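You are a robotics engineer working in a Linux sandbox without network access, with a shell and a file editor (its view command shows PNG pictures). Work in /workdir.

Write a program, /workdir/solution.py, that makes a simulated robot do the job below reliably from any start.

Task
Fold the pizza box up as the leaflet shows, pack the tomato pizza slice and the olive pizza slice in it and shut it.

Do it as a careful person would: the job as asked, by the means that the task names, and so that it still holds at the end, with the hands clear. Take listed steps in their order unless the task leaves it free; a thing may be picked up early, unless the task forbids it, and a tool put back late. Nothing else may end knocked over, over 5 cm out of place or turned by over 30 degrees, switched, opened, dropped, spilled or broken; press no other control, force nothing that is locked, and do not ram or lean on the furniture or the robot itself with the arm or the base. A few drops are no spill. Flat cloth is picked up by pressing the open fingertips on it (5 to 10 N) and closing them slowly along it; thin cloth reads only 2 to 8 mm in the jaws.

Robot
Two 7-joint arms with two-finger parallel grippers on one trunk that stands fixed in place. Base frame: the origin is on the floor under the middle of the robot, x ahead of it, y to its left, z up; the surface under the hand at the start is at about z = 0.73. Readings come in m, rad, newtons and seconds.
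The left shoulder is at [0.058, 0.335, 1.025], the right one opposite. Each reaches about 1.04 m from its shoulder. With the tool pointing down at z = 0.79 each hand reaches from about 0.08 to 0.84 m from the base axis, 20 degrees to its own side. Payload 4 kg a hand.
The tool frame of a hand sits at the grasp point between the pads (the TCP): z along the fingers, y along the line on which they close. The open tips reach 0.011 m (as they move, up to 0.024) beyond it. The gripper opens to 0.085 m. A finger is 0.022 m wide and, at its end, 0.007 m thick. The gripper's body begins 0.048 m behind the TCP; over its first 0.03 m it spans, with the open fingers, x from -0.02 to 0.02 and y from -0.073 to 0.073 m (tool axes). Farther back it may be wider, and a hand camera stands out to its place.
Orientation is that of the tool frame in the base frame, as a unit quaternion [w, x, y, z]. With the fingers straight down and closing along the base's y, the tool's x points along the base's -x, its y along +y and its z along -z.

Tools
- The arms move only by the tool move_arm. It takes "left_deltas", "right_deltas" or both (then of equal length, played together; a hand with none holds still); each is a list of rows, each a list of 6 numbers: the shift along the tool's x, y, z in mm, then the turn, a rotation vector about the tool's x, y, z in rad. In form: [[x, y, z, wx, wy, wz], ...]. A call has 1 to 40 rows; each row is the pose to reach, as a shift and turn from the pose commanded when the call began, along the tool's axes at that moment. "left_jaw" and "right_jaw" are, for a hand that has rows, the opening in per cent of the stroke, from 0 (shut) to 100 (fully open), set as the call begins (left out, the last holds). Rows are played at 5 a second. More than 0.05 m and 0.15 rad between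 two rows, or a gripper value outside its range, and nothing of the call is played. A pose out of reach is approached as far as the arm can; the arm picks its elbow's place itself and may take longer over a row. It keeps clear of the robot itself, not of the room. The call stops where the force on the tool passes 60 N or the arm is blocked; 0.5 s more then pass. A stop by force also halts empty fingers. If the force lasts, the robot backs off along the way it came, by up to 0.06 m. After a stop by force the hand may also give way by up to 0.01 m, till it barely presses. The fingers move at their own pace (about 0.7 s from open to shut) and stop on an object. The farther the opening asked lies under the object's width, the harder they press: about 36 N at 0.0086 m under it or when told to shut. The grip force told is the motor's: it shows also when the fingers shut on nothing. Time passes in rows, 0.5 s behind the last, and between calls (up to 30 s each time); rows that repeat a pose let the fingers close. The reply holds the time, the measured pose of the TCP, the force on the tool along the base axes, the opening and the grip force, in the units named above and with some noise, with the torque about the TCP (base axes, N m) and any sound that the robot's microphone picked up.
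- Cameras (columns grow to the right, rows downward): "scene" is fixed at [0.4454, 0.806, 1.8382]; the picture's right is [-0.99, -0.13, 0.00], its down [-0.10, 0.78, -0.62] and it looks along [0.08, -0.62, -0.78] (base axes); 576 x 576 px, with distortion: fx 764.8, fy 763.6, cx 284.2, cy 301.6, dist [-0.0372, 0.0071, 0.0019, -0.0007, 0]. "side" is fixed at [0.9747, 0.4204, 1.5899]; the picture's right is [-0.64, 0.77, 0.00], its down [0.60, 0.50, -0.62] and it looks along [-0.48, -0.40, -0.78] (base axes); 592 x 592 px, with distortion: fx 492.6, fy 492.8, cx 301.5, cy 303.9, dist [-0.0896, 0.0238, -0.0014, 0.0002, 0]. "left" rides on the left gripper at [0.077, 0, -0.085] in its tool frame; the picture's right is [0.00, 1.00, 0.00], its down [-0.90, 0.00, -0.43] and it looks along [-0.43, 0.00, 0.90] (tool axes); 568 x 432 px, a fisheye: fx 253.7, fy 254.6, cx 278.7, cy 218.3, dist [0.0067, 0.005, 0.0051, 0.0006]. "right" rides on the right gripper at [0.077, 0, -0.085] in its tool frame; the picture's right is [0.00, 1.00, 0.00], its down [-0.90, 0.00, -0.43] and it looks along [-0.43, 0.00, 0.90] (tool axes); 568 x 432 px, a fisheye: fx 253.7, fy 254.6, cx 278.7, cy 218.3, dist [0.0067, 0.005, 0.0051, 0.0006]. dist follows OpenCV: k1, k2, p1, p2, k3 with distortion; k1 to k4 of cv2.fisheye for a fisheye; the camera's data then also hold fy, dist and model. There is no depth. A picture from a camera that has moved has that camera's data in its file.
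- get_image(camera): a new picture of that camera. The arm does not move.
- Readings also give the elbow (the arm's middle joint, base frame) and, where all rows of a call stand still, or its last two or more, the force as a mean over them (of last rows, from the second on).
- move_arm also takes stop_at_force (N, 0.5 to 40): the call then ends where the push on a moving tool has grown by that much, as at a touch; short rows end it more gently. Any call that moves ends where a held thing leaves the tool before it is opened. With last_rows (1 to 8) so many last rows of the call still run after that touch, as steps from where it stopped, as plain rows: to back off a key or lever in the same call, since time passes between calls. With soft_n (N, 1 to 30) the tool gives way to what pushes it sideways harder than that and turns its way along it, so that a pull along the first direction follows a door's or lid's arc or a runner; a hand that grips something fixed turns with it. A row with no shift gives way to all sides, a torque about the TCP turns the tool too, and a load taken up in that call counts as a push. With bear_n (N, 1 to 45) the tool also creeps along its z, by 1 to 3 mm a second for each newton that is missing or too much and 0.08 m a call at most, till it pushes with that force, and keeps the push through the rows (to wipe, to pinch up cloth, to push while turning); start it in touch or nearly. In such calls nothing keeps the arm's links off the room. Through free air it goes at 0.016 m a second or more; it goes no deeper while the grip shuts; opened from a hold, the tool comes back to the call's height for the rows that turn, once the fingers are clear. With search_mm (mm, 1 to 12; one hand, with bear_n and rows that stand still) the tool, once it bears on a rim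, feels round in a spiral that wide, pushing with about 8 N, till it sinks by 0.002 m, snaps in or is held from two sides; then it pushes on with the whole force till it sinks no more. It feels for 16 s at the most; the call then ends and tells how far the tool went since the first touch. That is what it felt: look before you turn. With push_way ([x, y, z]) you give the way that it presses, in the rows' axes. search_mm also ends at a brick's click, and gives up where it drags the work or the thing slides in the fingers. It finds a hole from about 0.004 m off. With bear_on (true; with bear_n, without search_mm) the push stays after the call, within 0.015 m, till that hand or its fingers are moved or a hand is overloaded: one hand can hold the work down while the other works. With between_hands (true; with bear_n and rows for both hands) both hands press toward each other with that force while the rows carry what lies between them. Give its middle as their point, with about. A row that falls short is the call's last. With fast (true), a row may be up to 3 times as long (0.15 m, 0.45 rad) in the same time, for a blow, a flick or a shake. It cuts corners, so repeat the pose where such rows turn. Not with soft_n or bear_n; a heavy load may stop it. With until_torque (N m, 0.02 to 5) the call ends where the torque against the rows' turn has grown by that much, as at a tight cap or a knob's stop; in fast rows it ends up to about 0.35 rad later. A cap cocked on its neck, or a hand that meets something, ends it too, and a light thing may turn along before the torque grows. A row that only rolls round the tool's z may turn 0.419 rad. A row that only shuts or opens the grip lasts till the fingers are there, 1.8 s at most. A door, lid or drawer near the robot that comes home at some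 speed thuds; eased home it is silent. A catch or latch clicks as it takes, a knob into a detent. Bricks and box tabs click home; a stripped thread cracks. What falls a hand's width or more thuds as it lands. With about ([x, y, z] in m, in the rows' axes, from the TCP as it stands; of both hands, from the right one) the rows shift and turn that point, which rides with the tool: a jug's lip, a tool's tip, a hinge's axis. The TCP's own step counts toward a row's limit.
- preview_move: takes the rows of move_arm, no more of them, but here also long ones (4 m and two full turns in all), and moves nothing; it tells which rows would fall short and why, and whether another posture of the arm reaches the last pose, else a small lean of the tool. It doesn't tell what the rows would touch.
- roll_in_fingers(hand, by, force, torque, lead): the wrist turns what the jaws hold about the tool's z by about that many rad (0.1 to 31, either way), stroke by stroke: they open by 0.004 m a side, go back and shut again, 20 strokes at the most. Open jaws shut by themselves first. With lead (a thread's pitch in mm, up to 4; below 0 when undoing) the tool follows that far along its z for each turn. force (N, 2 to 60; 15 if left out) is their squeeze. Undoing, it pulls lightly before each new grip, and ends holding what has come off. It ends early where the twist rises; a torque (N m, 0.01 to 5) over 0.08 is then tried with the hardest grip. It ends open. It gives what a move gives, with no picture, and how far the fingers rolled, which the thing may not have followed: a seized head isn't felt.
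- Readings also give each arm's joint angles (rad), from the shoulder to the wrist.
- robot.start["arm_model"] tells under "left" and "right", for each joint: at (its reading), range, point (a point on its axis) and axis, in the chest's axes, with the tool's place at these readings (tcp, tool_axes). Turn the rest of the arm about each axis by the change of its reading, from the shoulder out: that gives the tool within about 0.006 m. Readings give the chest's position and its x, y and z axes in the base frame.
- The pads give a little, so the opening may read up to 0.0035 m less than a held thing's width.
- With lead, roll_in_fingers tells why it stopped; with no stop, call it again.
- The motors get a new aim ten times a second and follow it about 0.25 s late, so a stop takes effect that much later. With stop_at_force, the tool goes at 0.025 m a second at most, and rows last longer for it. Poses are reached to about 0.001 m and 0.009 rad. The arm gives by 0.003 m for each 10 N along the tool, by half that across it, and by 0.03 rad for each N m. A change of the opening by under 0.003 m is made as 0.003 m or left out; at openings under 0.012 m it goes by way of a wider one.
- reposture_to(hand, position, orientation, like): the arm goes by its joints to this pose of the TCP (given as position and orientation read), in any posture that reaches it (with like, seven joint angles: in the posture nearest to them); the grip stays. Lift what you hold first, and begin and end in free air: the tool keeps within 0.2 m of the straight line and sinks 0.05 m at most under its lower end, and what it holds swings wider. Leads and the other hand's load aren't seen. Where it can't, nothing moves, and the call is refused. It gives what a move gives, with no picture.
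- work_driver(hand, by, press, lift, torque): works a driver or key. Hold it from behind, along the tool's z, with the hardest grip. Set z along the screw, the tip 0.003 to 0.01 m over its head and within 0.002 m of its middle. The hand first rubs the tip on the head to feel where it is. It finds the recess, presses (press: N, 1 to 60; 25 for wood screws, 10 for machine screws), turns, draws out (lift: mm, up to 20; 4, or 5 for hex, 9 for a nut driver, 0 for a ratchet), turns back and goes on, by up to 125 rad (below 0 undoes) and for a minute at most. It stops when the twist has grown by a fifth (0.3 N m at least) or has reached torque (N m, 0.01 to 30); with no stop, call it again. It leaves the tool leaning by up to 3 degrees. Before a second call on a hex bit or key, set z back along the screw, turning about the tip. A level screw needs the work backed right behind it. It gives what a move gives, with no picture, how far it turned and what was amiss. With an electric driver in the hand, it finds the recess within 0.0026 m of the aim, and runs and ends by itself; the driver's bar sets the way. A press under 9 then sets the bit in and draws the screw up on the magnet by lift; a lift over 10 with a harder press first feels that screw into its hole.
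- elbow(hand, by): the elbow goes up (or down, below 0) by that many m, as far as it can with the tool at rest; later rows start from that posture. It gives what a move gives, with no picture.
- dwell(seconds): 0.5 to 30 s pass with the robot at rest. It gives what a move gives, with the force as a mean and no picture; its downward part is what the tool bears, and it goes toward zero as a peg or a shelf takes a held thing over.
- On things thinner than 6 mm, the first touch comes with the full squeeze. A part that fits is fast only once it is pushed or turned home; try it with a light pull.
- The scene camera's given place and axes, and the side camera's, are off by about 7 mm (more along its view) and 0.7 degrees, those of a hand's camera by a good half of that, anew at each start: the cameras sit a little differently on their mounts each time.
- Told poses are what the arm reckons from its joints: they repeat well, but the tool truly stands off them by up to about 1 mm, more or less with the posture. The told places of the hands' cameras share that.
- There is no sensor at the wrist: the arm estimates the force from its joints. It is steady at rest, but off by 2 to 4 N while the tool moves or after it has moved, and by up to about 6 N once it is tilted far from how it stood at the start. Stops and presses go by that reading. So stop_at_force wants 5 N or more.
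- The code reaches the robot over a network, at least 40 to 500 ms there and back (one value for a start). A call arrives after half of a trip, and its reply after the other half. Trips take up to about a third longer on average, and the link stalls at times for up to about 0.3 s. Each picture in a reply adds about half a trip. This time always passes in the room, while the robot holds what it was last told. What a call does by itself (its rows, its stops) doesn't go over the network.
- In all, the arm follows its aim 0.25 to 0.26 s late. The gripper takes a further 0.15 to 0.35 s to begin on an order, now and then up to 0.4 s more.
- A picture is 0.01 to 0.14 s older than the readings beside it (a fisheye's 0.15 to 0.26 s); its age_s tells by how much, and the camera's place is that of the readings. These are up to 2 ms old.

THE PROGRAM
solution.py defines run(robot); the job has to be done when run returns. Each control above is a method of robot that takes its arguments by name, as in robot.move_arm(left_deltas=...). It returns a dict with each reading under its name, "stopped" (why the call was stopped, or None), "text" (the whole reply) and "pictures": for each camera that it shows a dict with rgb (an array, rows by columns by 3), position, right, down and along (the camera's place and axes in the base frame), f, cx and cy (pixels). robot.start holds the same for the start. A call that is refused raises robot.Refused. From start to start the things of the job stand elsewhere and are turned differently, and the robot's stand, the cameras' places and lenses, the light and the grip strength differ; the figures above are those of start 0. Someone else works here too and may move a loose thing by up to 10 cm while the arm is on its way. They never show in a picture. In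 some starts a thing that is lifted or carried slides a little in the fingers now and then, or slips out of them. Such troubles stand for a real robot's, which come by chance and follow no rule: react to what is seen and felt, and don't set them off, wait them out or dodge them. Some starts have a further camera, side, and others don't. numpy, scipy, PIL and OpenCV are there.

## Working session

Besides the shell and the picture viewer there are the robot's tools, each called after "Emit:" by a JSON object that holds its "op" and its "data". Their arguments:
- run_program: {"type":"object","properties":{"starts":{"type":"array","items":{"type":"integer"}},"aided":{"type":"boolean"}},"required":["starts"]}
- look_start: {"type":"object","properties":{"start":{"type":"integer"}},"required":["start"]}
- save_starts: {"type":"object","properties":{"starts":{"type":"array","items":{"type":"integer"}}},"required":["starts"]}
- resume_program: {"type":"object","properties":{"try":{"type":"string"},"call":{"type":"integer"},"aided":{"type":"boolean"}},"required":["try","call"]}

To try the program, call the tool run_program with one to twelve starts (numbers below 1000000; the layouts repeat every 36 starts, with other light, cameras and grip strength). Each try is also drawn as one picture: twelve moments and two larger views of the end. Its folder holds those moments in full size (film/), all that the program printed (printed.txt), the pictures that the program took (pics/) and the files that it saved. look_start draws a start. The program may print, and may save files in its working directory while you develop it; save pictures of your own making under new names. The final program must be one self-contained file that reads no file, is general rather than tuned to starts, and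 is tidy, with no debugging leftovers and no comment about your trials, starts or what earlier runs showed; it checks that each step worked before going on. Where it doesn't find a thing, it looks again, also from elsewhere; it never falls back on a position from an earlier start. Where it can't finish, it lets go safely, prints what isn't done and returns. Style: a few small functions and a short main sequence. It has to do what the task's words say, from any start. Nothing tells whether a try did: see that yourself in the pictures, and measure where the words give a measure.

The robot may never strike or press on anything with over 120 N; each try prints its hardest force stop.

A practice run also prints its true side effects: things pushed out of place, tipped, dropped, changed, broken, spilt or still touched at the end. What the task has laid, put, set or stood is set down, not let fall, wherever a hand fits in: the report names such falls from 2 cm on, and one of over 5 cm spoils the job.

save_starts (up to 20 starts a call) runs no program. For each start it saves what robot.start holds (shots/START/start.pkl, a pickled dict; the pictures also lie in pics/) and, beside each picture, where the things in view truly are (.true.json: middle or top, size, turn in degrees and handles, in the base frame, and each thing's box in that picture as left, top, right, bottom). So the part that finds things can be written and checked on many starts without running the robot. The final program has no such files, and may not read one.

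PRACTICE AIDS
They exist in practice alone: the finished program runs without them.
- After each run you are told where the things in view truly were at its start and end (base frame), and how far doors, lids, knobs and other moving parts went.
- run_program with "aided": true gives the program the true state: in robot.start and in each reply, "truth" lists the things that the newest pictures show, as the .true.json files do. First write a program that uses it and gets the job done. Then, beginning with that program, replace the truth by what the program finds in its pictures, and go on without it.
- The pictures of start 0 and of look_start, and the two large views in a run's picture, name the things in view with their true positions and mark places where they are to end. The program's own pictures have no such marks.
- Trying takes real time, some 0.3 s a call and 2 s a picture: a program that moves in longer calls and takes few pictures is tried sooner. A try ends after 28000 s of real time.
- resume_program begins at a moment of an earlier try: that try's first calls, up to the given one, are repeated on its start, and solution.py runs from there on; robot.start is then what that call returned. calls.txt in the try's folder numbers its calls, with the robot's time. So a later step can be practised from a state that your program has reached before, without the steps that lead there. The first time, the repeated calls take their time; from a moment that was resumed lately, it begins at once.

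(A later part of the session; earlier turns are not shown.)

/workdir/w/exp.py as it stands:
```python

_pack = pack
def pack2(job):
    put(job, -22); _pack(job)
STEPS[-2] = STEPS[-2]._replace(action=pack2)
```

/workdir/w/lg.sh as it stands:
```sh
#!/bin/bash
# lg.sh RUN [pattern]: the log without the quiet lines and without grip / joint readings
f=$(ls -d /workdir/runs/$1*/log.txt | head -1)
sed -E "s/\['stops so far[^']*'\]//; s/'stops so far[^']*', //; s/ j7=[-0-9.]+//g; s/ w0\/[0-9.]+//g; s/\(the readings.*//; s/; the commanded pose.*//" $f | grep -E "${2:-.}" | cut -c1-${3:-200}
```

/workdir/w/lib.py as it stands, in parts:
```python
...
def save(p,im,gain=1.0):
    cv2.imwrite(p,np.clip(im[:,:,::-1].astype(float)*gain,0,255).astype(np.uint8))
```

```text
truly, at the end (base frame, m): pizza box middle [0.439, -0.005, 0.731], turned 180.0 degrees; tomato pizza slice middle [0.441, -0.06, 0.74], turned 0.0 degrees; pizza box inside top [0.439, -0.006, 0.732], turned 180.0 degrees; olive pizza slice middle [0.442, 0.013, 0.74], turned 0.0 degrees; pizza box wall top middle [0.439, 0.088, 0.783], turned to 93.9 degrees (shut 90.0, open 0.0); pizza box lid middle [0.439, -0.011, 0.783], turned to 92.2 degrees (shut 90.0, open 0.0); pizza box lid flap middle [0.439, 0.081, 0.761], turned to 87.6 degrees (shut 90.0, open 0.0); pizza box front wall middle [0.439, 0.09, 0.757], turned to 89.5 degrees (shut 90.0, open 0.0); pizza box inner wall middle [0.439, 0.085, 0.757], turned to 85.3 degrees (shut 90.0, open 0.0); pizza box right front ear middle [0.378, 0.088, 0.757], turned to 89.6 degrees (shut 90.0, open 0.0); pizza box left front ear middle [0.501, 0.087, 0.757], turned to 89.6 degrees (shut 90.0, open 0.0); pizza box right lid wing middle [0.353, -0.007, 0.762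], turned to 93.6 degrees (shut 90.0, open 0.0); pizza box back wall middle [0.439, -0.101, 0.757], turned to 87.7 degrees (shut 90.0, open 0.0); pizza box right back ear middle [0.376, -0.097, 0.757], turned to 89.5 degrees (shut 90.0, open 0.0); pizza box right side middle [0.348, -0.005, 0.757], turned to 89.7 degrees (shut 90.0, open 0.0); pizza box left lid wing middle [0.525, -0.007, 0.762], turned to 93.8 degrees (shut 90.0, open 0.0)
truly, parts that move: pizza box right back ear turns from 90 (shut) to 0 (open) degrees: 0 at the start, -26.1 to 155.9 on the way, 89.5 at the end; pizza box right side turns from 90 (shut) to 0 (open) degrees: 0 at the start, 0 to 148.4 on the way, 89.7 at the end; pizza box back wall turns from 90 (shut) to 0 (open) degrees: -0 at the start, -3.3 to 90.5 on the way, 87.7 at the end; pizza box inner wall turns from 90 (shut) to 0 (open) degrees: -0 at the start, -0 to 106.2 on the way, 85.3 at the end; pizza box right lid wing turns from 90 (shut) to 0 (open) degrees: 0 at the start, 0 to 157 on the way, 93.6 at the end; pizza box lid turns from 90 (shut) to 0 (open) degrees: 0 at the start, -2.9 to 92.2 on the way, 92.2 at the end; pizza box wall top turns from 90 (shut) to 0 (open) degrees: -0 at the start, -0 to 97.9 on the way, 93.9 at the end; pizza box right front ear turns from 90 (shut) to 0 (open) degrees: -0 at the start, -26.1 to 172 on the way, 89.6 at the end

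start 1057: the program ran to its end; ended at 786 s after 352 calls; force stops 0; side effects: none; picture: runs/098_start1057/film.png
truly, at the start (base frame, m): pizza box middle [0.372, -0.153, 0.731], turned -157.0 degrees; tomato pizza slice middle [0.421, 0.235, 0.75], turned 132.0 degrees; pizza box inside top [0.373, -0.155, 0.732], turned -157.0 degrees; olive pizza slice middle [0.483, 0.295, 0.75], turned 137.0 degrees; pizza box left back ear middle [0.526, -0.219, 0.731], turned to 0.0 degrees (shut 90.0, open 0.0); pizza box leaflet middle [0.709, -0.192, 0.863], turned -90.0 degrees; pizza box back wall middle [0.419, -0.265, 0.731], turned to -0.0 degrees (shut 90.0, open 0.0); pizza box left side middle [0.48, -0.108, 0.731], turned to 0.0 degrees (shut 90.0, open 0.0); pizza box left lid wing middle [0.565, -0.335, 0.731], turned to 0.0 degrees (shut 90.0, open 0.0); pizza box lid middle [0.464, -0.373, 0.731], turned to 0.0 degrees (shut 90.0, open 0.0); pizza box right back ear middle [0.311, -0.309, 0.731], turned to 0.0 degrees (shut 90.0, open 0.0); serving board middle [0.452, 0.265, 0.736], turned 44.0 degrees; pizza box left front ear middle [0.433, 0.004, 0.731], turned to -0.0 degrees (shut 90.0, open 0.0); pizza box right side middle [0.264, -0.198, 0.731], turned to 0.0 degrees (shut 90.0, open 0.0); pizza box right lid wing middle [0.365, -0.418, 0.731], turned to 0.0 degrees (shut 90.0, open 0.0); pizza box front wall middle [0.326, -0.042, 0.731], turned to -0.0 degrees (shut 90.0, open 0.0)
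truly, at the end (base frame, m): pizza box middle [0.339, -0.01, 0.731], turned 179.0 degrees; tomato pizza slice middle [0.339, -0.056, 0.74], turned 180.0 degrees; pizza box inside top [0.339, -0.011, 0.732], turned 179.0 degrees; olive pizza slice middle [0.34, 0.012, 0.74], turned -180.0 degrees; pizza box wall top middle [0.339, 0.083, 0.783], turned to 93.4 degrees (shut 90.0, open 0.0); pizza box lid middle [0.339, -0.015, 0.781], turned to 93.4 degrees (shut 90.0, open 0.0); pizza box front wall middle [0.339, 0.085, 0.757], turned to 89.5 degrees (shut 90.0, open 0.0); pizza box lid flap middle [0.339, 0.076, 0.757], turned to 86.5 degrees (shut 90.0, open 0.0); pizza box inner wall middle [0.339, 0.08, 0.757], turned to 85.8 degrees (shut 90.0, open 0.0); pizza box right front ear middle [0.278, 0.083, 0.757], turned to 89.6 degrees (shut 90.0, open 0.0); pizza box left front ear middle [0.401, 0.082, 0.757], turned to 89.6 degrees (shut 90.0, open 0.0); pizza box back wall middle [0.338, -0.106, 0.757], turned to 87.8 degrees (shut 90.0, open 0.0); pizza box right lid wing middle [0.252, -0.011, 0.76], turned to 93.2 degrees (shut 90.0, open 0.0); pizza box right back ear middle [0.274, -0.102, 0.757], turned to 89.5 degrees (shut 90.0, open 0.0); pizza box right side middle [0.247, -0.009, 0.757], turned to 89.7 degrees (shut 90.0, open 0.0); pizza box left back ear middle [0.401, -0.103, 0.757], turned to 89.5 degrees (shut 90.0, open 0.0)
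truly, parts that move: pizza box left back ear turns from 90 (shut) to 0 (open) degrees: 0 at the start, -27.7 to 155.8 on the way, 89.5 at the end; pizza box back wall turns from 90 (shut) to 0 (open) degrees: -0 at the start, -3.3 to 90.5 on the way, 87.8 at the end; pizza box left side turns from 90 (shut) to 0 (open) degrees: 0 at the start, 0 to 149.8 on the way, 89.7 at the end; pizza box left lid wing turns from 90 (shut) to 0 (open) degrees: 0 at the start, 0 to 157.7 on the way, 94.1 at the end; pizza box lid turns from 90 (shut) to 0 (open) degrees: 0 at the start, -2.1 to 93.4 on the way, 93.4 at the end; pizza box right back ear turns from 90 (shut) to 0 (open) degrees: 0 at the start, -27.7 to 157.1 on the way, 89.5 at the end; pizza box left front ear turns from 90 (shut) to 0 (open) degrees: -0 at the start, -27.7 to 156.7 on the way, 89.6 at the end; pizza box right side turns from 90 (shut) to 0 (open) degrees: 0 at the start, 0 to 149.7 on the way, 89.7 at the end

start 1058: the program ran to its end; ended at 795 s after 355 calls; force stops 0; side effects: none; picture: runs/098_start1058/film.png
truly, at the start (base frame, m): pizza box middle [0.41, -0.141, 0.731], turned -160.0 degrees; tomato pizza slice middle [0.414, 0.141, 0.751], turned 77.0 degrees; pizza box inside top [0.41, -0.142, 0.732], turned -160.0 degrees; olive pizza slice middle [0.499, 0.125, 0.751], turned 82.0 degrees; pizza box back wall middle [0.451, -0.254, 0.731], turned to 0.0 degrees (shut 90.0, open 0.0); pizza box left back ear middle [0.56, -0.214, 0.731], turned to 0.0 degrees (shut 90.0, open 0.0); pizza box lid middle [0.491, -0.364, 0.731], turned to 0.0 degrees (shut 90.0, open 0.0); pizza box left lid wing middle [0.594, -0.331, 0.731], turned to 0.0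 degrees (shut 90.0, open 0.0); pizza box right back ear middle [0.341, -0.294, 0.731], turned to 0.0 degrees (shut 90.0, open 0.0); serving board middle [0.456, 0.133, 0.737], turned -11.0 degrees; pizza box left side middle [0.52, -0.101, 0.731], turned to 0.1 degrees (shut 90.0, open 0.0); pizza box right lid wing middle [0.39, -0.405, 0.731], turned to -0.0 degrees (shut 90.0, open 0.0); pizza box leaflet middle [0.722, -0.124, 0.863], turned -85.0 degrees; pizza box right side middle [0.299, -0.181, 0.731], turned to -0.0 degrees (shut 90.0, open 0.0); pizza box lid flap middle [0.529, -0.471, 0.731], turned to -0.0 degrees (shut 90.0, open 0.0); pizza box inner wall middle [0.349, 0.025, 0.731], turned to -0.0 degrees (shut 90.0, open 0.0)
truly, at the end (base frame, m): pizza box middle [0.341, -0.096, 0.731], turned 180.0 degrees; tomato pizza slice middle [0.345, -0.152, 0.74], turned 180.0 degrees; pizza box inside top [0.341, -0.097, 0.732], turned 180.0 degrees; olive pizza slice middle [0.344, -0.072, 0.74], turned 180.0 degrees; pizza box wall top middle [0.341, -0.004, 0.783], turned to 94.3 degrees (shut 90.0, open 0.0); pizza box lid middle [0.341, -0.102, 0.785], turned to 90.9 degrees (shut 90.0, open 0.0); pizza box lid flap middle [0.341, -0.01, 0.765], turned to 88.8 degrees (shut 90.0, open 0.0); pizza box front wall middle [0.341, -0.001, 0.757], turned to 89.5 degrees (shut 90.0, open 0.0); pizza box inner wall middle [0.341, -0.006, 0.757], turned to 84.9 degrees (shut 90.0, open 0.0); pizza box right front ear middle [0.28, -0.004, 0.757], turned to 89.6 degrees (shut 90.0, open 0.0); pizza box left front ear middle [0.403, -0.004, 0.757], turned to 89.6 degrees (shut 90.0, open 0.0); pizza box right lid wing middle [0.255, -0.097, 0.764], turned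 to 95.5 degrees (shut 90.0, open 0.0); pizza box back wall middle [0.341, -0.192, 0.757], turned to 87.9 degrees (shut 90.0, open 0.0); pizza box right back ear middle [0.277, -0.188, 0.757], turned to 90.9 degrees (shut 90.0, open 0.0); pizza box right side middle [0.25, -0.096, 0.757], turned to 89.7 degrees (shut 90.0, open 0.0); pizza box left lid wing middle [0.427, -0.098, 0.764], turned to 93.2 degrees (shut 90.0, open 0.0)
truly, parts that move: pizza box back wall turns from 90 (shut) to 0 (open) degrees: 0 at the start, -3.4 to 90.5 on the way, 87.9 at the end; pizza box left back ear turns from 90 (shut) to 0 (open) degrees: 0 at the start, -27.7 to 158.8 on the way, 92.2 at the end; pizza box lid turns from 90 (shut) to 0 (open) degrees: 0 at the start, -2.9 to 90.9 on the way, 90.9 at the end; pizza box left lid wing turns from 90 (shut) to 0 (open) degrees: 0 at the start, 0 to 156.4 on the way, 93.2 at the end; pizza box right back ear turns from 90 (shut) to 0 (open) degrees: 0 at the start, -26.2 to 154.8 on the way, 90.9 at the end; pizza box left side turns from 90 (shut) to 0 (open) degrees: 0.1 at the start, 0.1 to 149.2 on the way, 89.7 at the end; pizza box right lid wing turns from 90 (shut) to 0 (open) degrees: -0 at the start, -0 to 161.3 on the way, 95.5 at the end; pizza box right side turns from 90 (shut) to 0 (open) degrees: -0 at the start, -0 to 148.4 on the way, 89.7 at the end

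start 1059: the program ran to its end; ended at 751 s after 349 calls; force stops 0; side effects: none; picture: runs/098_start1059/film.png
truly, at the start (base frame, m): pizza box middle [0.495, -0.1, 0.731], turned 147.0 degrees; tomato pizza slice middle [0.464, 0.22, 0.75], turned -105.0 degrees; pizza box inside top [0.495, -0.101, 0.732], turned 147.0 degrees; olive pizza slice middle [0.381, 0.24, 0.75], turned -100.0 degrees; serving board middle [0.423, 0.23, 0.736], turned 167.0 degrees; pizza box back wall middle [0.43, -0.201, 0.731], turned to -0.0 degrees (shut 90.0, open 0.0); pizza box right side middle [0.397, -0.036, 0.731], turned to 0.0 degrees (shut 90.0, open 0.0); pizza box right back ear middle [0.332, -0.137, 0.731], turned to 0.0 degrees (shut 90.0, open 0.0); pizza box right front ear middle [0.463, 0.066, 0.731], turned to -0.0 degrees (shut 90.0, open 0.0); pizza box left side middle [0.594, -0.163, 0.731], turned to -0.0 degrees (shut 90.0, open 0.0); pizza box left back ear middle [0.528, -0.264, 0.731], turned to 0.0 degrees (shut 90.0, open 0.0); pizza box front wall middle [0.561, 0.002, 0.731], turned to -0.0 degrees (shut 90.0, open 0.0); pizza box lid middle [0.366, -0.3, 0.731], turned to 0.0 degrees (shut 90.0, open 0.0); pizza box right lid wing middle [0.273, -0.244, 0.731], turned to 0.0 degrees (shut 90.0, open 0.0); pizza box wall top middle [0.576, 0.026, 0.731], turned to -0.0 degrees (shut 90.0, open 0.0); pizza box inner wall middle [0.591, 0.049, 0.731], turned to -0.0 degrees (shut 90.0, open 0.0)
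truly, at the end (base frame, m): pizza box middle [0.388, -0.009, 0.731], turned 180.0 degrees; tomato pizza slice middle [0.392, -0.062, 0.74], turned -2.0 degrees; pizza box inside top [0.388, -0.011, 0.732], turned 180.0 degrees; olive pizza slice middle [0.391, 0.012, 0.74], turned -1.0 degrees; pizza box wall top middle [0.389, 0.083, 0.783], turned to 93.8 degrees (shut 90.0, open 0.0); pizza box lid middle [0.388, -0.015, 0.782], turned to 92.9 degrees (shut 90.0, open 0.0); pizza box lid flap middle [0.389, 0.077, 0.758], turned to 87.0 degrees (shut 90.0, open 0.0); pizza box front wall middle [0.389, 0.085, 0.757], turned to 89.5 degrees (shut 90.0, open 0.0); pizza box inner wall middle [0.389, 0.08, 0.757], turned to 85.3 degrees (shut 90.0, open 0.0); pizza box right front ear middle [0.327, 0.084, 0.757], turned to 89.6 degrees (shut 90.0, open 0.0); pizza box left front ear middle [0.451, 0.083, 0.757], turned to 89.6 degrees (shut 90.0, open 0.0); pizza box right lid wing middle [0.302, -0.011, 0.761], turned to 94.2 degrees (shut 90.0, open 0.0); pizza box back wall middle [0.388, -0.105, 0.757], turned to 88.0 degrees (shut 90.0, open 0.0); pizza box right back ear middle [0.324, -0.1, 0.757], turned to 92.2 degrees (shut 90.0, open 0.0); pizza box right side middle [0.297, -0.009, 0.757], turned to 89.8 degrees (shut 90.0, open 0.0); pizza box left back ear middle [0.451, -0.101, 0.757], turned to 92.1 degrees (shut 90.0, open 0.0)
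truly, parts that move: pizza box back wall turns from 90 (shut) to 0 (open) degrees: -0 at the start, -3.4 to 90.5 on the way, 88 at the end; pizza box right side turns from 90 (shut) to 0 (open) degrees: 0 at the start, 0 to 150.2 on the way, 89.8 at the end; pizza box right back ear turns from 90 (shut) to 0 (open) degrees: 0 at the start, -28.1 to 157 on the way, 92.2 at the end; pizza box right front ear turns from 90 (shut) to 0 (open) degrees: -0 at the start, -28.2 to 172 on the way, 89.6 at the end; pizza box left side turns from 90 (shut) to 0 (open) degrees: -0 at the start, -0 to 147.9 on the way, 89.7 at the end; pizza box left back ear turns from 90 (shut) to 0 (open) degrees: 0 at the start, -24.6 to 156.8 on the way, 92.1 at the end; pizza box front wall turns from 90 (shut) to 0 (open) degrees: -0 at the start, -0.1 to 90.9 on the way, 89.5 at the end; pizza box lid turns from 90 (shut) to 0 (open) degrees: 0 at the start, -0.4 to 92.9 on the way, 92.9 at the end

start 1060: the program ran to its end; ended at 799 s after 353 calls; force stops 0; side effects: none; picture: runs/098_start1060/film.png
truly, at the start (base frame, m): pizza box middle [0.449, -0.179, 0.731], turned 156.0 degrees; tomato pizza slice middle [0.443, 0.288, 0.75], turned -45.0 degrees; pizza box inside top [0.448, -0.18, 0.732], turned 156.0 degrees; olive pizza slice middle [0.384, 0.224, 0.75], turned -40.0 degrees; pizza box left side middle [0.556, -0.227, 0.731], turned to 0.0 degrees (shut 90.0, open 0.0); pizza box leaflet middle [0.746, -0.193, 0.863], turned -109.0 degrees; serving board middle [0.414, 0.256, 0.736], turned -133.0 degrees; pizza box left back ear middle [0.507, -0.336, 0.731], turned to 0.0 degrees (shut 90.0, open 0.0); pizza box left front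 ear middle [0.605, -0.115, 0.731], turned to -0.0 degrees (shut 90.0, open 0.0); pizza box front wall middle [0.498, -0.069, 0.731], turned to -0.0 degrees (shut 90.0, open 0.0); pizza box back wall middle [0.4, -0.289, 0.731], turned to -0.0 degrees (shut 90.0, open 0.0); pizza box wall top middle [0.509, -0.043, 0.731], turned to -0.0 degrees (shut 90.0, open 0.0); pizza box right front ear middle [0.391, -0.021, 0.731], turned to -0.0 degrees (shut 90.0, open 0.0); pizza box inner wall middle [0.521, -0.017, 0.731], turned to -0.0 degrees (shut 90.0, open 0.0); pizza box right side middle [0.342, -0.132, 0.731], turned to 0.0 degrees (shut 90.0, open 0.0); pizza box right back ear middle [0.294, -0.241, 0.731], turned to 0.0 degrees (shut 90.0, open 0.0)
truly, at the end (base frame, m): pizza box middle [0.337, -0.008, 0.731], turned -180.0 degrees; tomato pizza slice middle [0.339, -0.061, 0.74], turned 0.0 degrees; pizza box inside top [0.337, -0.009, 0.732], turned -180.0 degrees; olive pizza slice middle [0.341, 0.011, 0.74], turned 2.0 degrees; pizza box wall top middle [0.336, 0.085, 0.783], turned to 93.4 degrees (shut 90.0, open 0.0); pizza box lid middle [0.337, -0.014, 0.784], turned to 91.9 degrees (shut 90.0, open 0.0); pizza box lid flap middle [0.336, 0.078, 0.762], turned to 87.9 degrees (shut 90.0, open 0.0); pizza box front wall middle [0.336, 0.087, 0.757], turned to 89.5 degrees (shut 90.0, open 0.0); pizza box inner wall middle [0.336, 0.082, 0.757], turned to 85.8 degrees (shut 90.0, open 0.0); pizza box right front ear middle [0.275, 0.084, 0.757], turned to 89.6 degrees (shut 90.0, open 0.0); pizza box left front ear middle [0.398, 0.085, 0.757], turned to 89.6 degrees (shut 90.0, open 0.0); pizza box right lid wing middle [0.25, -0.01, 0.763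], turned to 92.3 degrees (shut 90.0, open 0.0); pizza box back wall middle [0.337, -0.104, 0.757], turned to 87.7 degrees (shut 90.0, open 0.0); pizza box right side middle [0.246, -0.008, 0.757], turned to 89.8 degrees (shut 90.0, open 0.0); pizza box right back ear middle [0.274, -0.101, 0.757], turned to 89.5 degrees (shut 90.0, open 0.0); pizza box left lid wing middle [0.423, -0.009, 0.763], turned to 93.9 degrees (shut 90.0, open 0.0)
truly, parts that move: pizza box left side turns from 90 (shut) to 0 (open) degrees: 0 at the start, 0 to 149.4 on the way, 89.7 at the end; pizza box left back ear turns from 90 (shut) to 0 (open) degrees: 0 at the start, -27.7 to 156.5 on the way, 89.5 at the end; pizza box left front ear turns from 90 (shut) to 0 (open) degrees: -0 at the start, -27.7 to 155.9 on the way, 89.6 at the end; pizza box front wall turns from 90 (shut) to 0 (open) degrees: -0 at the start, -0.1 to 90.9 on the way, 89.5 at the end; pizza box back wall turns from 90 (shut) to 0 (open) degrees: -0 at the start, -3.6 to 90.5 on the way, 87.7 at the end; pizza box wall top turns from 90 (shut) to 0 (open) degrees: -0 at the start, -0 to 98 on the way, 93.4 at the end; pizza box right front ear turns from 90 (shut) to 0 (open) degrees: -0 at the start, -27.7 to 172 on the way, 89.6 at the end; pizza box inner wall turns from 90 (shut) to 0 (open) degrees: -0 at the start, -0 to 107.6 on the way, 85.8 at the end

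start 1061: the program ran to its end; ended at 785 s after 351 calls; force stops 0; side effects: none; picture: runs/098_start1061/film.png
truly, at the start (base frame, m): pizza box middle [0.572, -0.018, 0.731], turned -153.0 degrees; tomato pizza slice middle [0.582, 0.353, 0.75], turned 4.0 degrees; pizza box inside top [0.572, -0.019, 0.732], turned -153.0 degrees; olive pizza slice middle [0.591, 0.268, 0.75], turned 9.0 degrees; serving board middle [0.586, 0.31, 0.736], turned -84.0 degrees; pizza box right back ear middle [0.522, -0.178, 0.731], turned to 0.0 degrees (shut 90.0, open 0.0); pizza box right side middle [0.467, -0.072, 0.731], turned to 0.0 degrees (shut 90.0, open 0.0); pizza box back wall middle [0.627, -0.126, 0.731], turned to -0.0 degrees (shut 90.0, open 0.0); pizza box right lid wing middle [0.585, -0.283, 0.731], turned to 0.0 degrees (shut 90.0, open 0.0); pizza box lid middle [0.68, -0.23, 0.731], turned to 0.0 degrees (shut 90.0, open 0.0); pizza box inner wall middle [0.491, 0.139, 0.731], turned to -0.0 degrees (shut 90.0, open 0.0); pizza box left front ear middle [0.62, 0.143, 0.731], turned to -0.0 degrees (shut 90.0, open 0.0); pizza box right front ear middle [0.412, 0.037, 0.731], turned to -0.0 degrees (shut 90.0, open 0.0); pizza box left back ear middle [0.73, -0.072, 0.731], turned to 0.0 degrees (shut 90.0, open 0.0); pizza box wall top middle [0.504, 0.114, 0.731], turned to -0.0 degrees (shut 90.0, open 0.0); pizza box front wall middle [0.517, 0.089, 0.731], turned to -0.0 degrees (shut 90.0, open 0.0)
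truly, at the end (base frame, m): pizza box middle [0.441, -0.008, 0.731], turned 180.0 degrees; tomato pizza slice middle [0.441, -0.064, 0.74], turned 0.0 degrees; pizza box inside top [0.441, -0.01, 0.732], turned 180.0 degrees; olive pizza slice middle [0.442, 0.009, 0.74], turned -3.0 degrees; pizza box wall top middle [0.442, 0.084, 0.783], turned to 94.0 degrees (shut 90.0, open 0.0); pizza box lid middle [0.441, -0.014, 0.781], turned to 93.3 degrees (shut 90.0, open 0.0); pizza box lid flap middle [0.441, 0.078, 0.757], turned to 86.5 degrees (shut 90.0, open 0.0); pizza box front wall middle [0.442, 0.086, 0.757], turned to 89.5 degrees (shut 90.0, open 0.0); pizza box inner wall middle [0.442, 0.081, 0.757], turned to 85.2 degrees (shut 90.0, open 0.0); pizza box right front ear middle [0.38, 0.085, 0.757], turned to 89.6 degrees (shut 90.0, open 0.0); pizza box left front ear middle [0.503, 0.083, 0.757], turned to 89.6 degrees (shut 90.0, open 0.0); pizza box back wall middle [0.44, -0.104, 0.757], turned to 87.8 degrees (shut 90.0, open 0.0); pizza box right lid wing middle [0.354, -0.01, 0.76], turned to 93.0 degrees (shut 90.0, open 0.0); pizza box right back ear middle [0.377, -0.1, 0.757], turned to 89.7 degrees (shut 90.0, open 0.0); pizza box right side middle [0.35, -0.008, 0.757], turned to 89.7 degrees (shut 90.0, open 0.0); pizza box left back ear middle [0.503, -0.101, 0.757], turned to 89.6 degrees (shut 90.0, open 0.0)
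truly, parts that move: pizza box right back ear turns from 90 (shut) to 0 (open) degrees: 0 at the start, -26.6 to 158 on the way, 89.7 at the end; pizza box right side turns from 90 (shut) to 0 (open) degrees: 0 at the start, 0 to 148.5 on the way, 89.7 at the end; pizza box back wall turns from 90 (shut) to 0 (open) degrees: -0 at the start, -2.5 to 90.5 on the way, 87.8 at the end; pizza box right lid wing turns from 90 (shut) to 0 (open) degrees: 0 at the start, -0.2 to 156.6 on the way, 93 at the end; pizza box lid turns from 90 (shut) to 0 (open) degrees: 0 at the start, -2.8 to 93.3 on the way, 93.3 at the end; pizza box inner wall turns from 90 (shut) to 0 (open) degrees: -0 at the start, -0 to 107 on the way, 85.2 at the end; pizza box left front ear turns from 90 (shut) to 0 (open) degrees: -0 at the start, -24.9 to 154.4 on the way, 89.6 at the end; pizza box right front ear turns from 90 (shut) to 0 (open) degrees: -0 at the start, -26.7 to 172 on the way, 89.6 at the end

start 1064: the program ran to its end; ended at 770 s after 354 calls; force stops 0; side effects: none; picture: runs/098_start1064/film.png
truly, at the start (base frame, m): pizza box middle [0.457, -0.154, 0.731], turned 170.0 degrees; tomato pizza slice middle [0.436, 0.233, 0.75], turned 43.0 degrees; pizza box inside top [0.456, -0.155, 0.732], turned 170.0 degrees; olive pizza slice middle [0.497, 0.173, 0.75], turned 48.0 degrees; pizza box left side middle [0.572, -0.174, 0.731], turned to 0.0 degrees (shut 90.0, open 0.0); pizza box back wall middle [0.435, -0.273, 0.731], turned to -0.0 degrees (shut 90.0, open 0.0); pizza box left back ear middle [0.551, -0.292, 0.731], turned to 0.0 degrees (shut 90.0, open 0.0); serving board middle [0.466, 0.203, 0.736], turned -45.0 degrees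; pizza box right side middle [0.341, -0.133, 0.731], turned to 0.0 degrees (shut 90.0, open 0.0); pizza box front wall middle [0.478, -0.035, 0.731], turned to -0.0 degrees (shut 90.0, open 0.0); pizza box right back ear middle [0.321, -0.252, 0.731], turned to 0.0 degrees (shut 90.0, open 0.0); pizza box left front ear middle [0.593, -0.055, 0.731], turned to -0.0 degrees (shut 90.0, open 0.0); pizza box lid middle [0.415, -0.388, 0.731], turned to 0.0 degrees (shut 90.0, open 0.0); pizza box left lid wing middle [0.521, -0.411, 0.731], turned to 0.0 degrees (shut 90.0, open 0.0); pizza box wall top middle [0.483, -0.007, 0.731], turned to -0.0 degrees (shut 90.0, open 0.0); pizza box leaflet middle [0.797, -0.208, 0.863], turned -78.0 degrees
truly, at the end (base frame, m): pizza box middle [0.34, -0.049, 0.731], turned 180.0 degrees; tomato pizza slice middle [0.344, -0.099, 0.74], turned 177.0 degrees; pizza box inside top [0.34, -0.051, 0.732], turned 180.0 degrees; olive pizza slice middle [0.344, -0.025, 0.74], turned -179.0 degrees; pizza box wall top middle [0.34, 0.043, 0.783], turned to 93.8 degrees (shut 90.0, open 0.0); pizza box lid middle [0.34, -0.055, 0.781], turned to 93.4 degrees (shut 90.0, open 0.0); pizza box front wall middle [0.34, 0.046, 0.757], turned to 89.5 degrees (shut 90.0, open 0.0); pizza box inner wall middle [0.34, 0.04, 0.757], turned to 85.4 degrees (shut 90.0, open 0.0); pizza box lid flap middle [0.34, 0.037, 0.757], turned to 86.5 degrees (shut 90.0, open 0.0); pizza box right front ear middle [0.278, 0.043, 0.757], turned to 89.6 degrees (shut 90.0, open 0.0); pizza box left front ear middle [0.402, 0.043, 0.757], turned to 89.6 degrees (shut 90.0, open 0.0); pizza box back wall middle [0.339, -0.145, 0.757], turned to 88.0 degrees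 (shut 90.0, open 0.0); pizza box right lid wing middle [0.253, -0.051, 0.76], turned to 92.4 degrees (shut 90.0, open 0.0); pizza box right back ear middle [0.276, -0.141, 0.757], turned to 90.7 degrees (shut 90.0, open 0.0); pizza box right side middle [0.249, -0.049, 0.757], turned to 89.7 degrees (shut 90.0, open 0.0); pizza box left back ear middle [0.403, -0.141, 0.757], turned to 92.3 degrees (shut 90.0, open 0.0)
truly, parts that move: pizza box left side turns from 90 (shut) to 0 (open) degrees: 0 at the start, 0 to 149.6 on the way, 89.7 at the end; pizza box back wall turns from 90 (shut) to 0 (open) degrees: -0 at the start, -3.1 to 90.5 on the way, 88 at the end; pizza box left back ear turns from 90 (shut) to 0 (open) degrees: 0 at the start, -27.7 to 157.7 on the way, 92.3 at the end; pizza box right side turns from 90 (shut) to 0 (open) degrees: 0 at the start, 0 to 149.6 on the way, 89.7 at the end; pizza box front wall turns from 90 (shut) to 0 (open) degrees: -0 at the start, -0.1 to 90.9 on the way, 89.5 at the end; pizza box right back ear turns from 90 (shut) to 0 (open) degrees: 0 at the start, -27.7 to 154 on the way, 90.7 at the end; pizza box left front ear turns from 90 (shut) to 0 (open) degrees: -0 at the start, -27.7 to 161.3 on the way, 89.6 at the end; pizza box lid turns from 90 (shut) to 0 (open) degrees: 0 at the start, -0.4 to 93.4 on the way, 93.4 at the end
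```

```bash
cd /workdir; d=runs/098_start1045; cat $d/printed.txt; ls $d/film; ls $d/pics/*.png | tail -16 | xargs -n1 basename | tr '\n' ' '; echo; sed -n '270,332p' $d/calls.txt | tr '\n' ';'; python3 w/mk.py
```

```text
00_0s.png
01_31s.png
02_65s.png
03_95s.png
04_126s.png
05_189s.png
06_244s.png
07_340s.png
08_433s.png
09_535s.png
10_737s.png
11_781s.png
317_left.png 318_right.png 322_left.png 327_left.png 330_left.png 339_right.png 346_left.png 351_left.png 354_left.png 365_right.png 371_left.png 376_left.png 377_right.png 380_right.png 403_left.png 404_right.png 
270 617.6 s move_arm;271 619.0 s move_arm;272 622.3 s move_arm;273 622.5 s get_image;274 622.9 s get_image;275 625.6 s move_arm;276 627.0 s move_arm;277 627.2 s get_image;278 628.3 s move_arm;279 630.7 s reposture_to;280 631.8 s move_arm;281 634.4 s move_arm;282 634.6 s get_image;283 636.0 s move_arm;284 638.5 s move_arm;285 638.8 s get_image;286 640.6 s move_arm;287 642.2 s move_arm;288 644.7 s move_arm;289 646.1 s move_arm;290 648.2 s move_arm;291 651.0 s move_arm;292 652.8 s move_arm;293 657.0 s move_arm;294 657.2 s get_image;295 661.6 s move_arm;296 663.8 s move_arm;297 665.3 s move_arm;298 666.3 s move_arm;299 667.6 s move_arm;300 667.9 s get_image;301 669.1 s move_arm;302 670.7 s reposture_to;303 671.6 s move_arm;304 674.2 s move_arm;305 674.4 s get_image;306 675.6 s move_arm;307 678.2 s move_arm;308 678.5 s get_image;309 680.8 s move_arm;310 682.4 s move_arm;311 684.9 s move_arm;312 685.8 s move_arm;313 688.0 s move_arm;314 690.5 s move_arm;315 693.0 s move_arm;316 696.4 s move_arm;317 697.5 s move_arm;318 697.8 s get_image;319 701.6 s move_arm;320 703.7 s move_arm;321 705.3 s move_arm;322 706.2 s move_arm;323 708.1 s move_arm;324 708.4 s get_image;325 709.7 s move_arm;326 711.2 s reposture_to;327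 712.2 s move_arm;328 713.5 s move_arm;329 713.8 s get_image;330 714.2 s get_image;331 718.1 s move_arm;332 722.0 s move_arm;
```

Emit:
{"op": "run_program", "data": {"starts": [1045], "aided": true}}

```text
start 1045: the program ran to its end; ended at 800 s after 356 calls; force stops 0; side effects: none; picture: runs/099_start1045/film.png
truly, at the start (base frame, m): pizza box middle [0.456, -0.074, 0.731], turned 167.0 degrees; tomato pizza slice middle [0.486, 0.243, 0.75], turned 113.0 degrees; pizza box inside top [0.456, -0.076, 0.732], turned 167.0 degrees; olive pizza slice middle [0.565, 0.279, 0.75], turned 118.0 degrees; serving board middle [0.525, 0.261, 0.736], turned 25.0 degrees; bottle pump middle [0.601, 0.57, 0.796], turned 0.0 degrees; pizza box back wall middle [0.43, -0.192, 0.731], turned to -0.0 degrees (shut 90.0, open 0.0); pizza box right side middle [0.342, -0.049, 0.731], turned to 0.0 degrees (shut 90.0, open 0.0); pizza box left side middle [0.57, -0.1, 0.731], turned to 0.0 degrees (shut 90.0, open 0.0); pizza box front wall middle [0.482, 0.043, 0.731], turned to -0.0 degrees (shut 90.0, open 0.0); pizza box right back ear middle [0.316, -0.166, 0.731], turned to 0.0 degrees (shut 90.0, open 0.0); pizza box left back ear middle [0.544, -0.217, 0.731], turned to 0.0 degrees (shut 90.0, open 0.0); pizza box wall top middle [0.489, 0.071, 0.731], turned to -0.0 degrees (shut 90.0, open 0.0); pizza box right front ear middle [0.369, 0.07, 0.731], turned to -0.0 degrees (shut 90.0, open 0.0); pizza box left front ear middle [0.597, 0.019, 0.731], turned to -0.0 degrees (shut 90.0, open 0.0); pizza box inner wall middle [0.495, 0.098, 0.731], turned to -0.0 degrees (shut 90.0, open 0.0)
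truly, at the end (base frame, m): pizza box middle [0.39, -0.008, 0.731], turned 180.0 degrees; tomato pizza slice middle [0.39, -0.062, 0.74], turned 180.0 degrees; pizza box inside top [0.39, -0.009, 0.732], turned 180.0 degrees; olive pizza slice middle [0.393, 0.012, 0.74], turned 179.0 degrees; pizza box wall top middle [0.391, 0.085, 0.783], turned to 94.1 degrees (shut 90.0, open 0.0); pizza box lid middle [0.39, -0.013, 0.782], turned to 92.6 degrees (shut 90.0, open 0.0); pizza box lid flap middle [0.391, 0.078, 0.76], turned to 87.3 degrees (shut 90.0, open 0.0); pizza box front wall middle [0.391, 0.087, 0.757], turned to 89.5 degrees (shut 90.0, open 0.0); pizza box inner wall middle [0.391, 0.082, 0.757], turned to 85.1 degrees (shut 90.0, open 0.0); pizza box right front ear middle [0.329, 0.085, 0.757], turned to 89.6 degrees (shut 90.0, open 0.0); pizza box left front ear middle [0.453, 0.084, 0.757], turned to 89.6 degrees (shut 90.0, open 0.0); pizza box right lid wing middle [0.304, -0.009, 0.762], turned to 92.7 degrees (shut 90.0, open 0.0); pizza box back wall middle [0.39, -0.103, 0.757], turned to 87.7 degrees (shut 90.0, open 0.0); pizza box right back ear middle [0.326, -0.1, 0.757], turned to 89.5 degrees (shut 90.0, open 0.0); pizza box right side middle [0.299, -0.007, 0.757], turned to 89.7 degrees (shut 90.0, open 0.0); pizza box left back ear middle [0.453, -0.101, 0.757], turned to 89.5 degrees (shut 90.0, open 0.0)
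truly, parts that move: pizza box back wall turns from 90 (shut) to 0 (open) degrees: -0 at the start, -3.5 to 90.5 on the way, 87.7 at the end; pizza box right side turns from 90 (shut) to 0 (open) degrees: 0 at the start, 0 to 148 on the way, 89.7 at the end; pizza box left side turns from 90 (shut) to 0 (open) degrees: 0 at the start, 0 to 148.7 on the way, 89.7 at the end; pizza box front wall turns from 90 (shut) to 0 (open) degrees: -0 at the start, -0.1 to 90.9 on the way, 89.5 at the end; pizza box right back ear turns from 90 (shut) to 0 (open) degrees: 0 at the start, -24.9 to 157.5 on the way, 89.5 at the end; pizza box left back ear turns from 90 (shut) to 0 (open) degrees: 0 at the start, -26.9 to 157.1 on the way, 89.5 at the end; pizza box wall top turns from 90 (shut) to 0 (open) degrees: -0 at the start, -0 to 98 on the way, 94.1 at the end; pizza box right front ear turns from 90 (shut) to 0 (open) degrees: -0 at the start, -25 to 170.2 on the way, 89.6 at the end
```

```bash
cd /workdir; w/lg.sh 099 . 190 | awk '/#STEP packing/{f=1} /#STEP shutting/{f=0} f' | grep -vE 'slices_seen|unwind|look\.'
```

```text
#STEP packing the slices call 271 t616
-  slices []
-  slices [([565.0, 278.0, 118.0], 1.16), ([487.0, 242.0, 113.0], 1.3)]
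-  slices [([565.0, 279.0, 118.0], 1.17), ([487.0, 243.0, 113.0], 1.37)]
 283 t635 pick.travel l F[1, 0, 0] w70/0.1  
 284 t637 pack.pick l F[1, -1, 1] w70/0.0  
!285 t639 pack.pick l F[2, 1, 2] w70/0.3  ["stopped in row 9 (left hand): the force on the tool changed by as much as was asked
 286 t640 pack.pick l F[2, 0, -2] w70/0.0  
 287 t643 grip_slice.grip l F[2, 0, -2] w58/0.0  
 288 t645 grip_slice.grip l F[2, 0, 1] w47/3.0  
 289 t647 pick.lift l F[1, 0, -2] w47/2.6 tomato[486, 243, 808, 112, 0] 
 290 t651 put.travel l F[2, 1, -1] w47/2.9 tomato[390, -61, 802, 179, 0] 
-291 confirm [-1.8  1.3  0.3] 231
 292 t655 pack.put l F[1, 0, 1] w47/3.1 tomato[389, -61, 740, 179, 0] 
 293 t658 put.grip l F[0, 0, 1] w58/0.1  
 294 t659 put.lift l F[3, 0, 0] w58/0.1  
-  slices [([388.0, -60.0, -1.0], 1.38)]
-  slices [([565.0, 278.0, 118.0], 1.16)]
-  slices [([565.0, 279.0, 118.0], 1.14)]
 306 t674 pick.travel l F[1, 0, 0] w71/0.0  
 307 t675 pack.pick l F[1, 0, 0] w71/0.0  
!308 t678 pack.pick l F[1, 0, 2] w71/0.5  ["stopped in row 8 (left hand): the force on the tool changed by as much as was asked
 309 t679 pack.pick l F[2, 0, 1] w71/0.1  
 310 t681 grip_slice.grip l F[2, 0, 1] w58/0.0  
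 311 t684 grip_slice.grip l F[2, 1, 3] w46/3.9  
 312 t685 pick.lift l F[1, 0, -1] w46/3.8 olive[564, 279, 808, 118, 0] 
 313 t689 put.travel l F[1, 1, -1] w46/3.1 olive[392, 12, 802, 179, 0] 
-314 confirm [-1.1  1.1  0.1] 261
!315 t694 pack.put l F[1, 0, 2] w46/4.2 olive[393, 12, 740, 179, 0] ["stopped in row 13 (left hand): the force on the tool changed by as much as was asked
 316 t696 put.grip l F[1, 0, 2] w58/0.0  
 317 t698 put.lift l F[1, 0, 0] w58/0.1  
-  slices [([392.0, 10.0, -1.0], 1.12), ([387.0, -60.0, -3.0], 1.37)]
-326 see lr [392.1  -9.5 179.4] err [ 2.4  0.1 -0.3] 577 
```

```bash
cd /workdir; python3 - <<'E'
from PIL import Image
d='runs/098_start1045/pics/'
ims=[Image.open(d+n) for n in ('339_right.png','354_left.png','365_right.png','371_left.png')]
W=Image.new('RGB',(568*2,432*2))
for i,m in enumerate(ims): W.paste(m,((i%2)*568,(i//2)*432))
W.save('w/a.png')
E
grep -h "left the tool" runs/0[5-9]*/log.txt | grep -E "put|pick" | cut -c1-200 | head; echo; grep -h "pick.lift" runs/0[6-9]*/log.txt | grep -oE "w[0-9]+/[0-9.]+" | sort | uniq -c | sort -k2 | awk '{printf "%s×%s ", $2,$1}'; cat w/exp_grip.py
```

```text
!261 t624 pick.lift l F[-1, 1, 0] w49/0.0 j7=2.2  ['stopped in row 5 (left hand): the held thing left the tool; the commanded pose is now the measured one']
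!281 t577 pick.grip l F[1, -1, -1] w49/1.0 j7=0.2  ['stopped in row 7 (left hand): the held thing left the tool; the commanded pose is now the measured one']
!303 t656 pack.put l F[1, -3, 0] w48/2.1 j7=-0.6 tomato[392, -65, 780, 179, 0] ['stopped in row 4 (left hand): the held thing left the tool; the commanded pose is now the measured one']
!319 t679 pack.pick l F[0, -2, -3] w71/0.1 j7=0.4  ['stopped in row 1 (left hand): the held thing left the tool; the commanded pose is now the measured one']
!303 t640 pick.grip l F[0, -1, -3] w49/0.7 j7=0.1  ['stopped in row 6 (left hand): the held thing left the tool; the commanded pose is now the measured one']
!301 t687 put.travel l F[1, 0, 0] w48/0.0 j7=0.1 box[391, -43, 731, 179, 0] olive[420, 107, 747, 329, 10] ['stopped in row 6 (left hand): the held thing left the tool; the commanded pose is now the me
!331 t735 pack.put l F[3, 0, 1] w48/2.8 j7=-0.5 olive[390, -92, 754, 0, 0] ['stopped in row 12 (left hand): the held thing left the tool; the commanded pose is now the measured one']
!279 t604 pick.grip l F[0, -1, -1] w49/2.1 j7=-0.0  ['stopped in row 7 (left hand): the held thing left the tool; the commanded pose is now the measured one']
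!300 t638 pick.grip l F[3, 4, 0] w49/0.6 j7=-0.6  ['stopped in row 7 (left hand): the held thing left the tool; the commanded pose is now the measured one']
!305 t649 pack.put l F[1, 2, 2] w45/2.8 j7=-0.7 tomato[447, -221, 740, 180, 0] ['stopped in row 13 (left hand): the held thing left the tool; the commanded pose is now the measured one']

w46/3.8×1 w47/2.6×1 w48/1.8×1 w48/1.9×1 w49/1.0×1 w49/1.1×4 w49/1.2×3 w49/1.3×5 w49/1.4×3 w49/1.5×2 w49/1.7×1 w49/1.8×3 w49/1.9×2 w49/2.1×1 w50/0.4×1 w50/0.5×1 w50/0.6×1 w50/0.7×1 w50/0.8×1 w50/0.9×7 w50/1.0×6 w50/1.1×5 w50/1.2×5 w50/1.3×4 w50/1.4×9 w50/1.5×5 w50/1.6×7 w50/1.7×4 w50/1.8×4 w50/2.0×3 w50/2.1×1 w52/7.5×1 w52/7.9×1 
def show(job, tag):
    r = job.arms.reading
    return '%s%.1f/%.1f' % (tag, r['left_gripper_width'] * 1000, r['left_grasp_force'])
def probe(job):
    arms = job.arms; rng = np.random.default_rng(6)
    pieces = sorted(slices_seen(job, np.mean([p.place[:2] for p in job.slices], axis=0), 170), key=lambda p: -p.redness)
    for n, piece in enumerate(pieces):
        def over(z, gap, d=(0, 0, 0)):
            return on_table(*piece.place[:2], wrap(piece.place[2], 215, 180)) @ shift((d[0], d[1], 0)) @ turn(d[2] * Z) @ finger((0, 0, z), 0, gap=gap)
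        arms.travel({"left": over(100, 70)}, gap=70)
        arms.move({"left": over(36, 70)}, 100)
        for k in range(24):
            d = rng.uniform(-1, 1, 3) * (4, 1.0, 2.0); z = rng.uniform(14, 16)
            arms.move({"left": over(z, 50, d)}, 40, gap=70, rest=1)
            s, D = ((57.7, 8.85), (58.2, 8.85), (58.2, 7.85))[k % 3]
            arms.grip("left", s); w0 = arms.gap("left"); out = []
            st = arms.play([{"left": arms.aim["left"]}] * 7, w0 - D, {}); out.append(show(job, '!' if st else ''))
            st = arms.play([{"left": arms.aim["left"]}] * 5, None, {}); out.append(show(job, '!' if st else ''))
            print('  >', n, k, s, D, '%.1f' % w0, *out)
            arms.grip("left", 63, 0)
        arms.lift(["left"], 100)
STEPS[:] = [Step('packing the slices', probe, {})]
```

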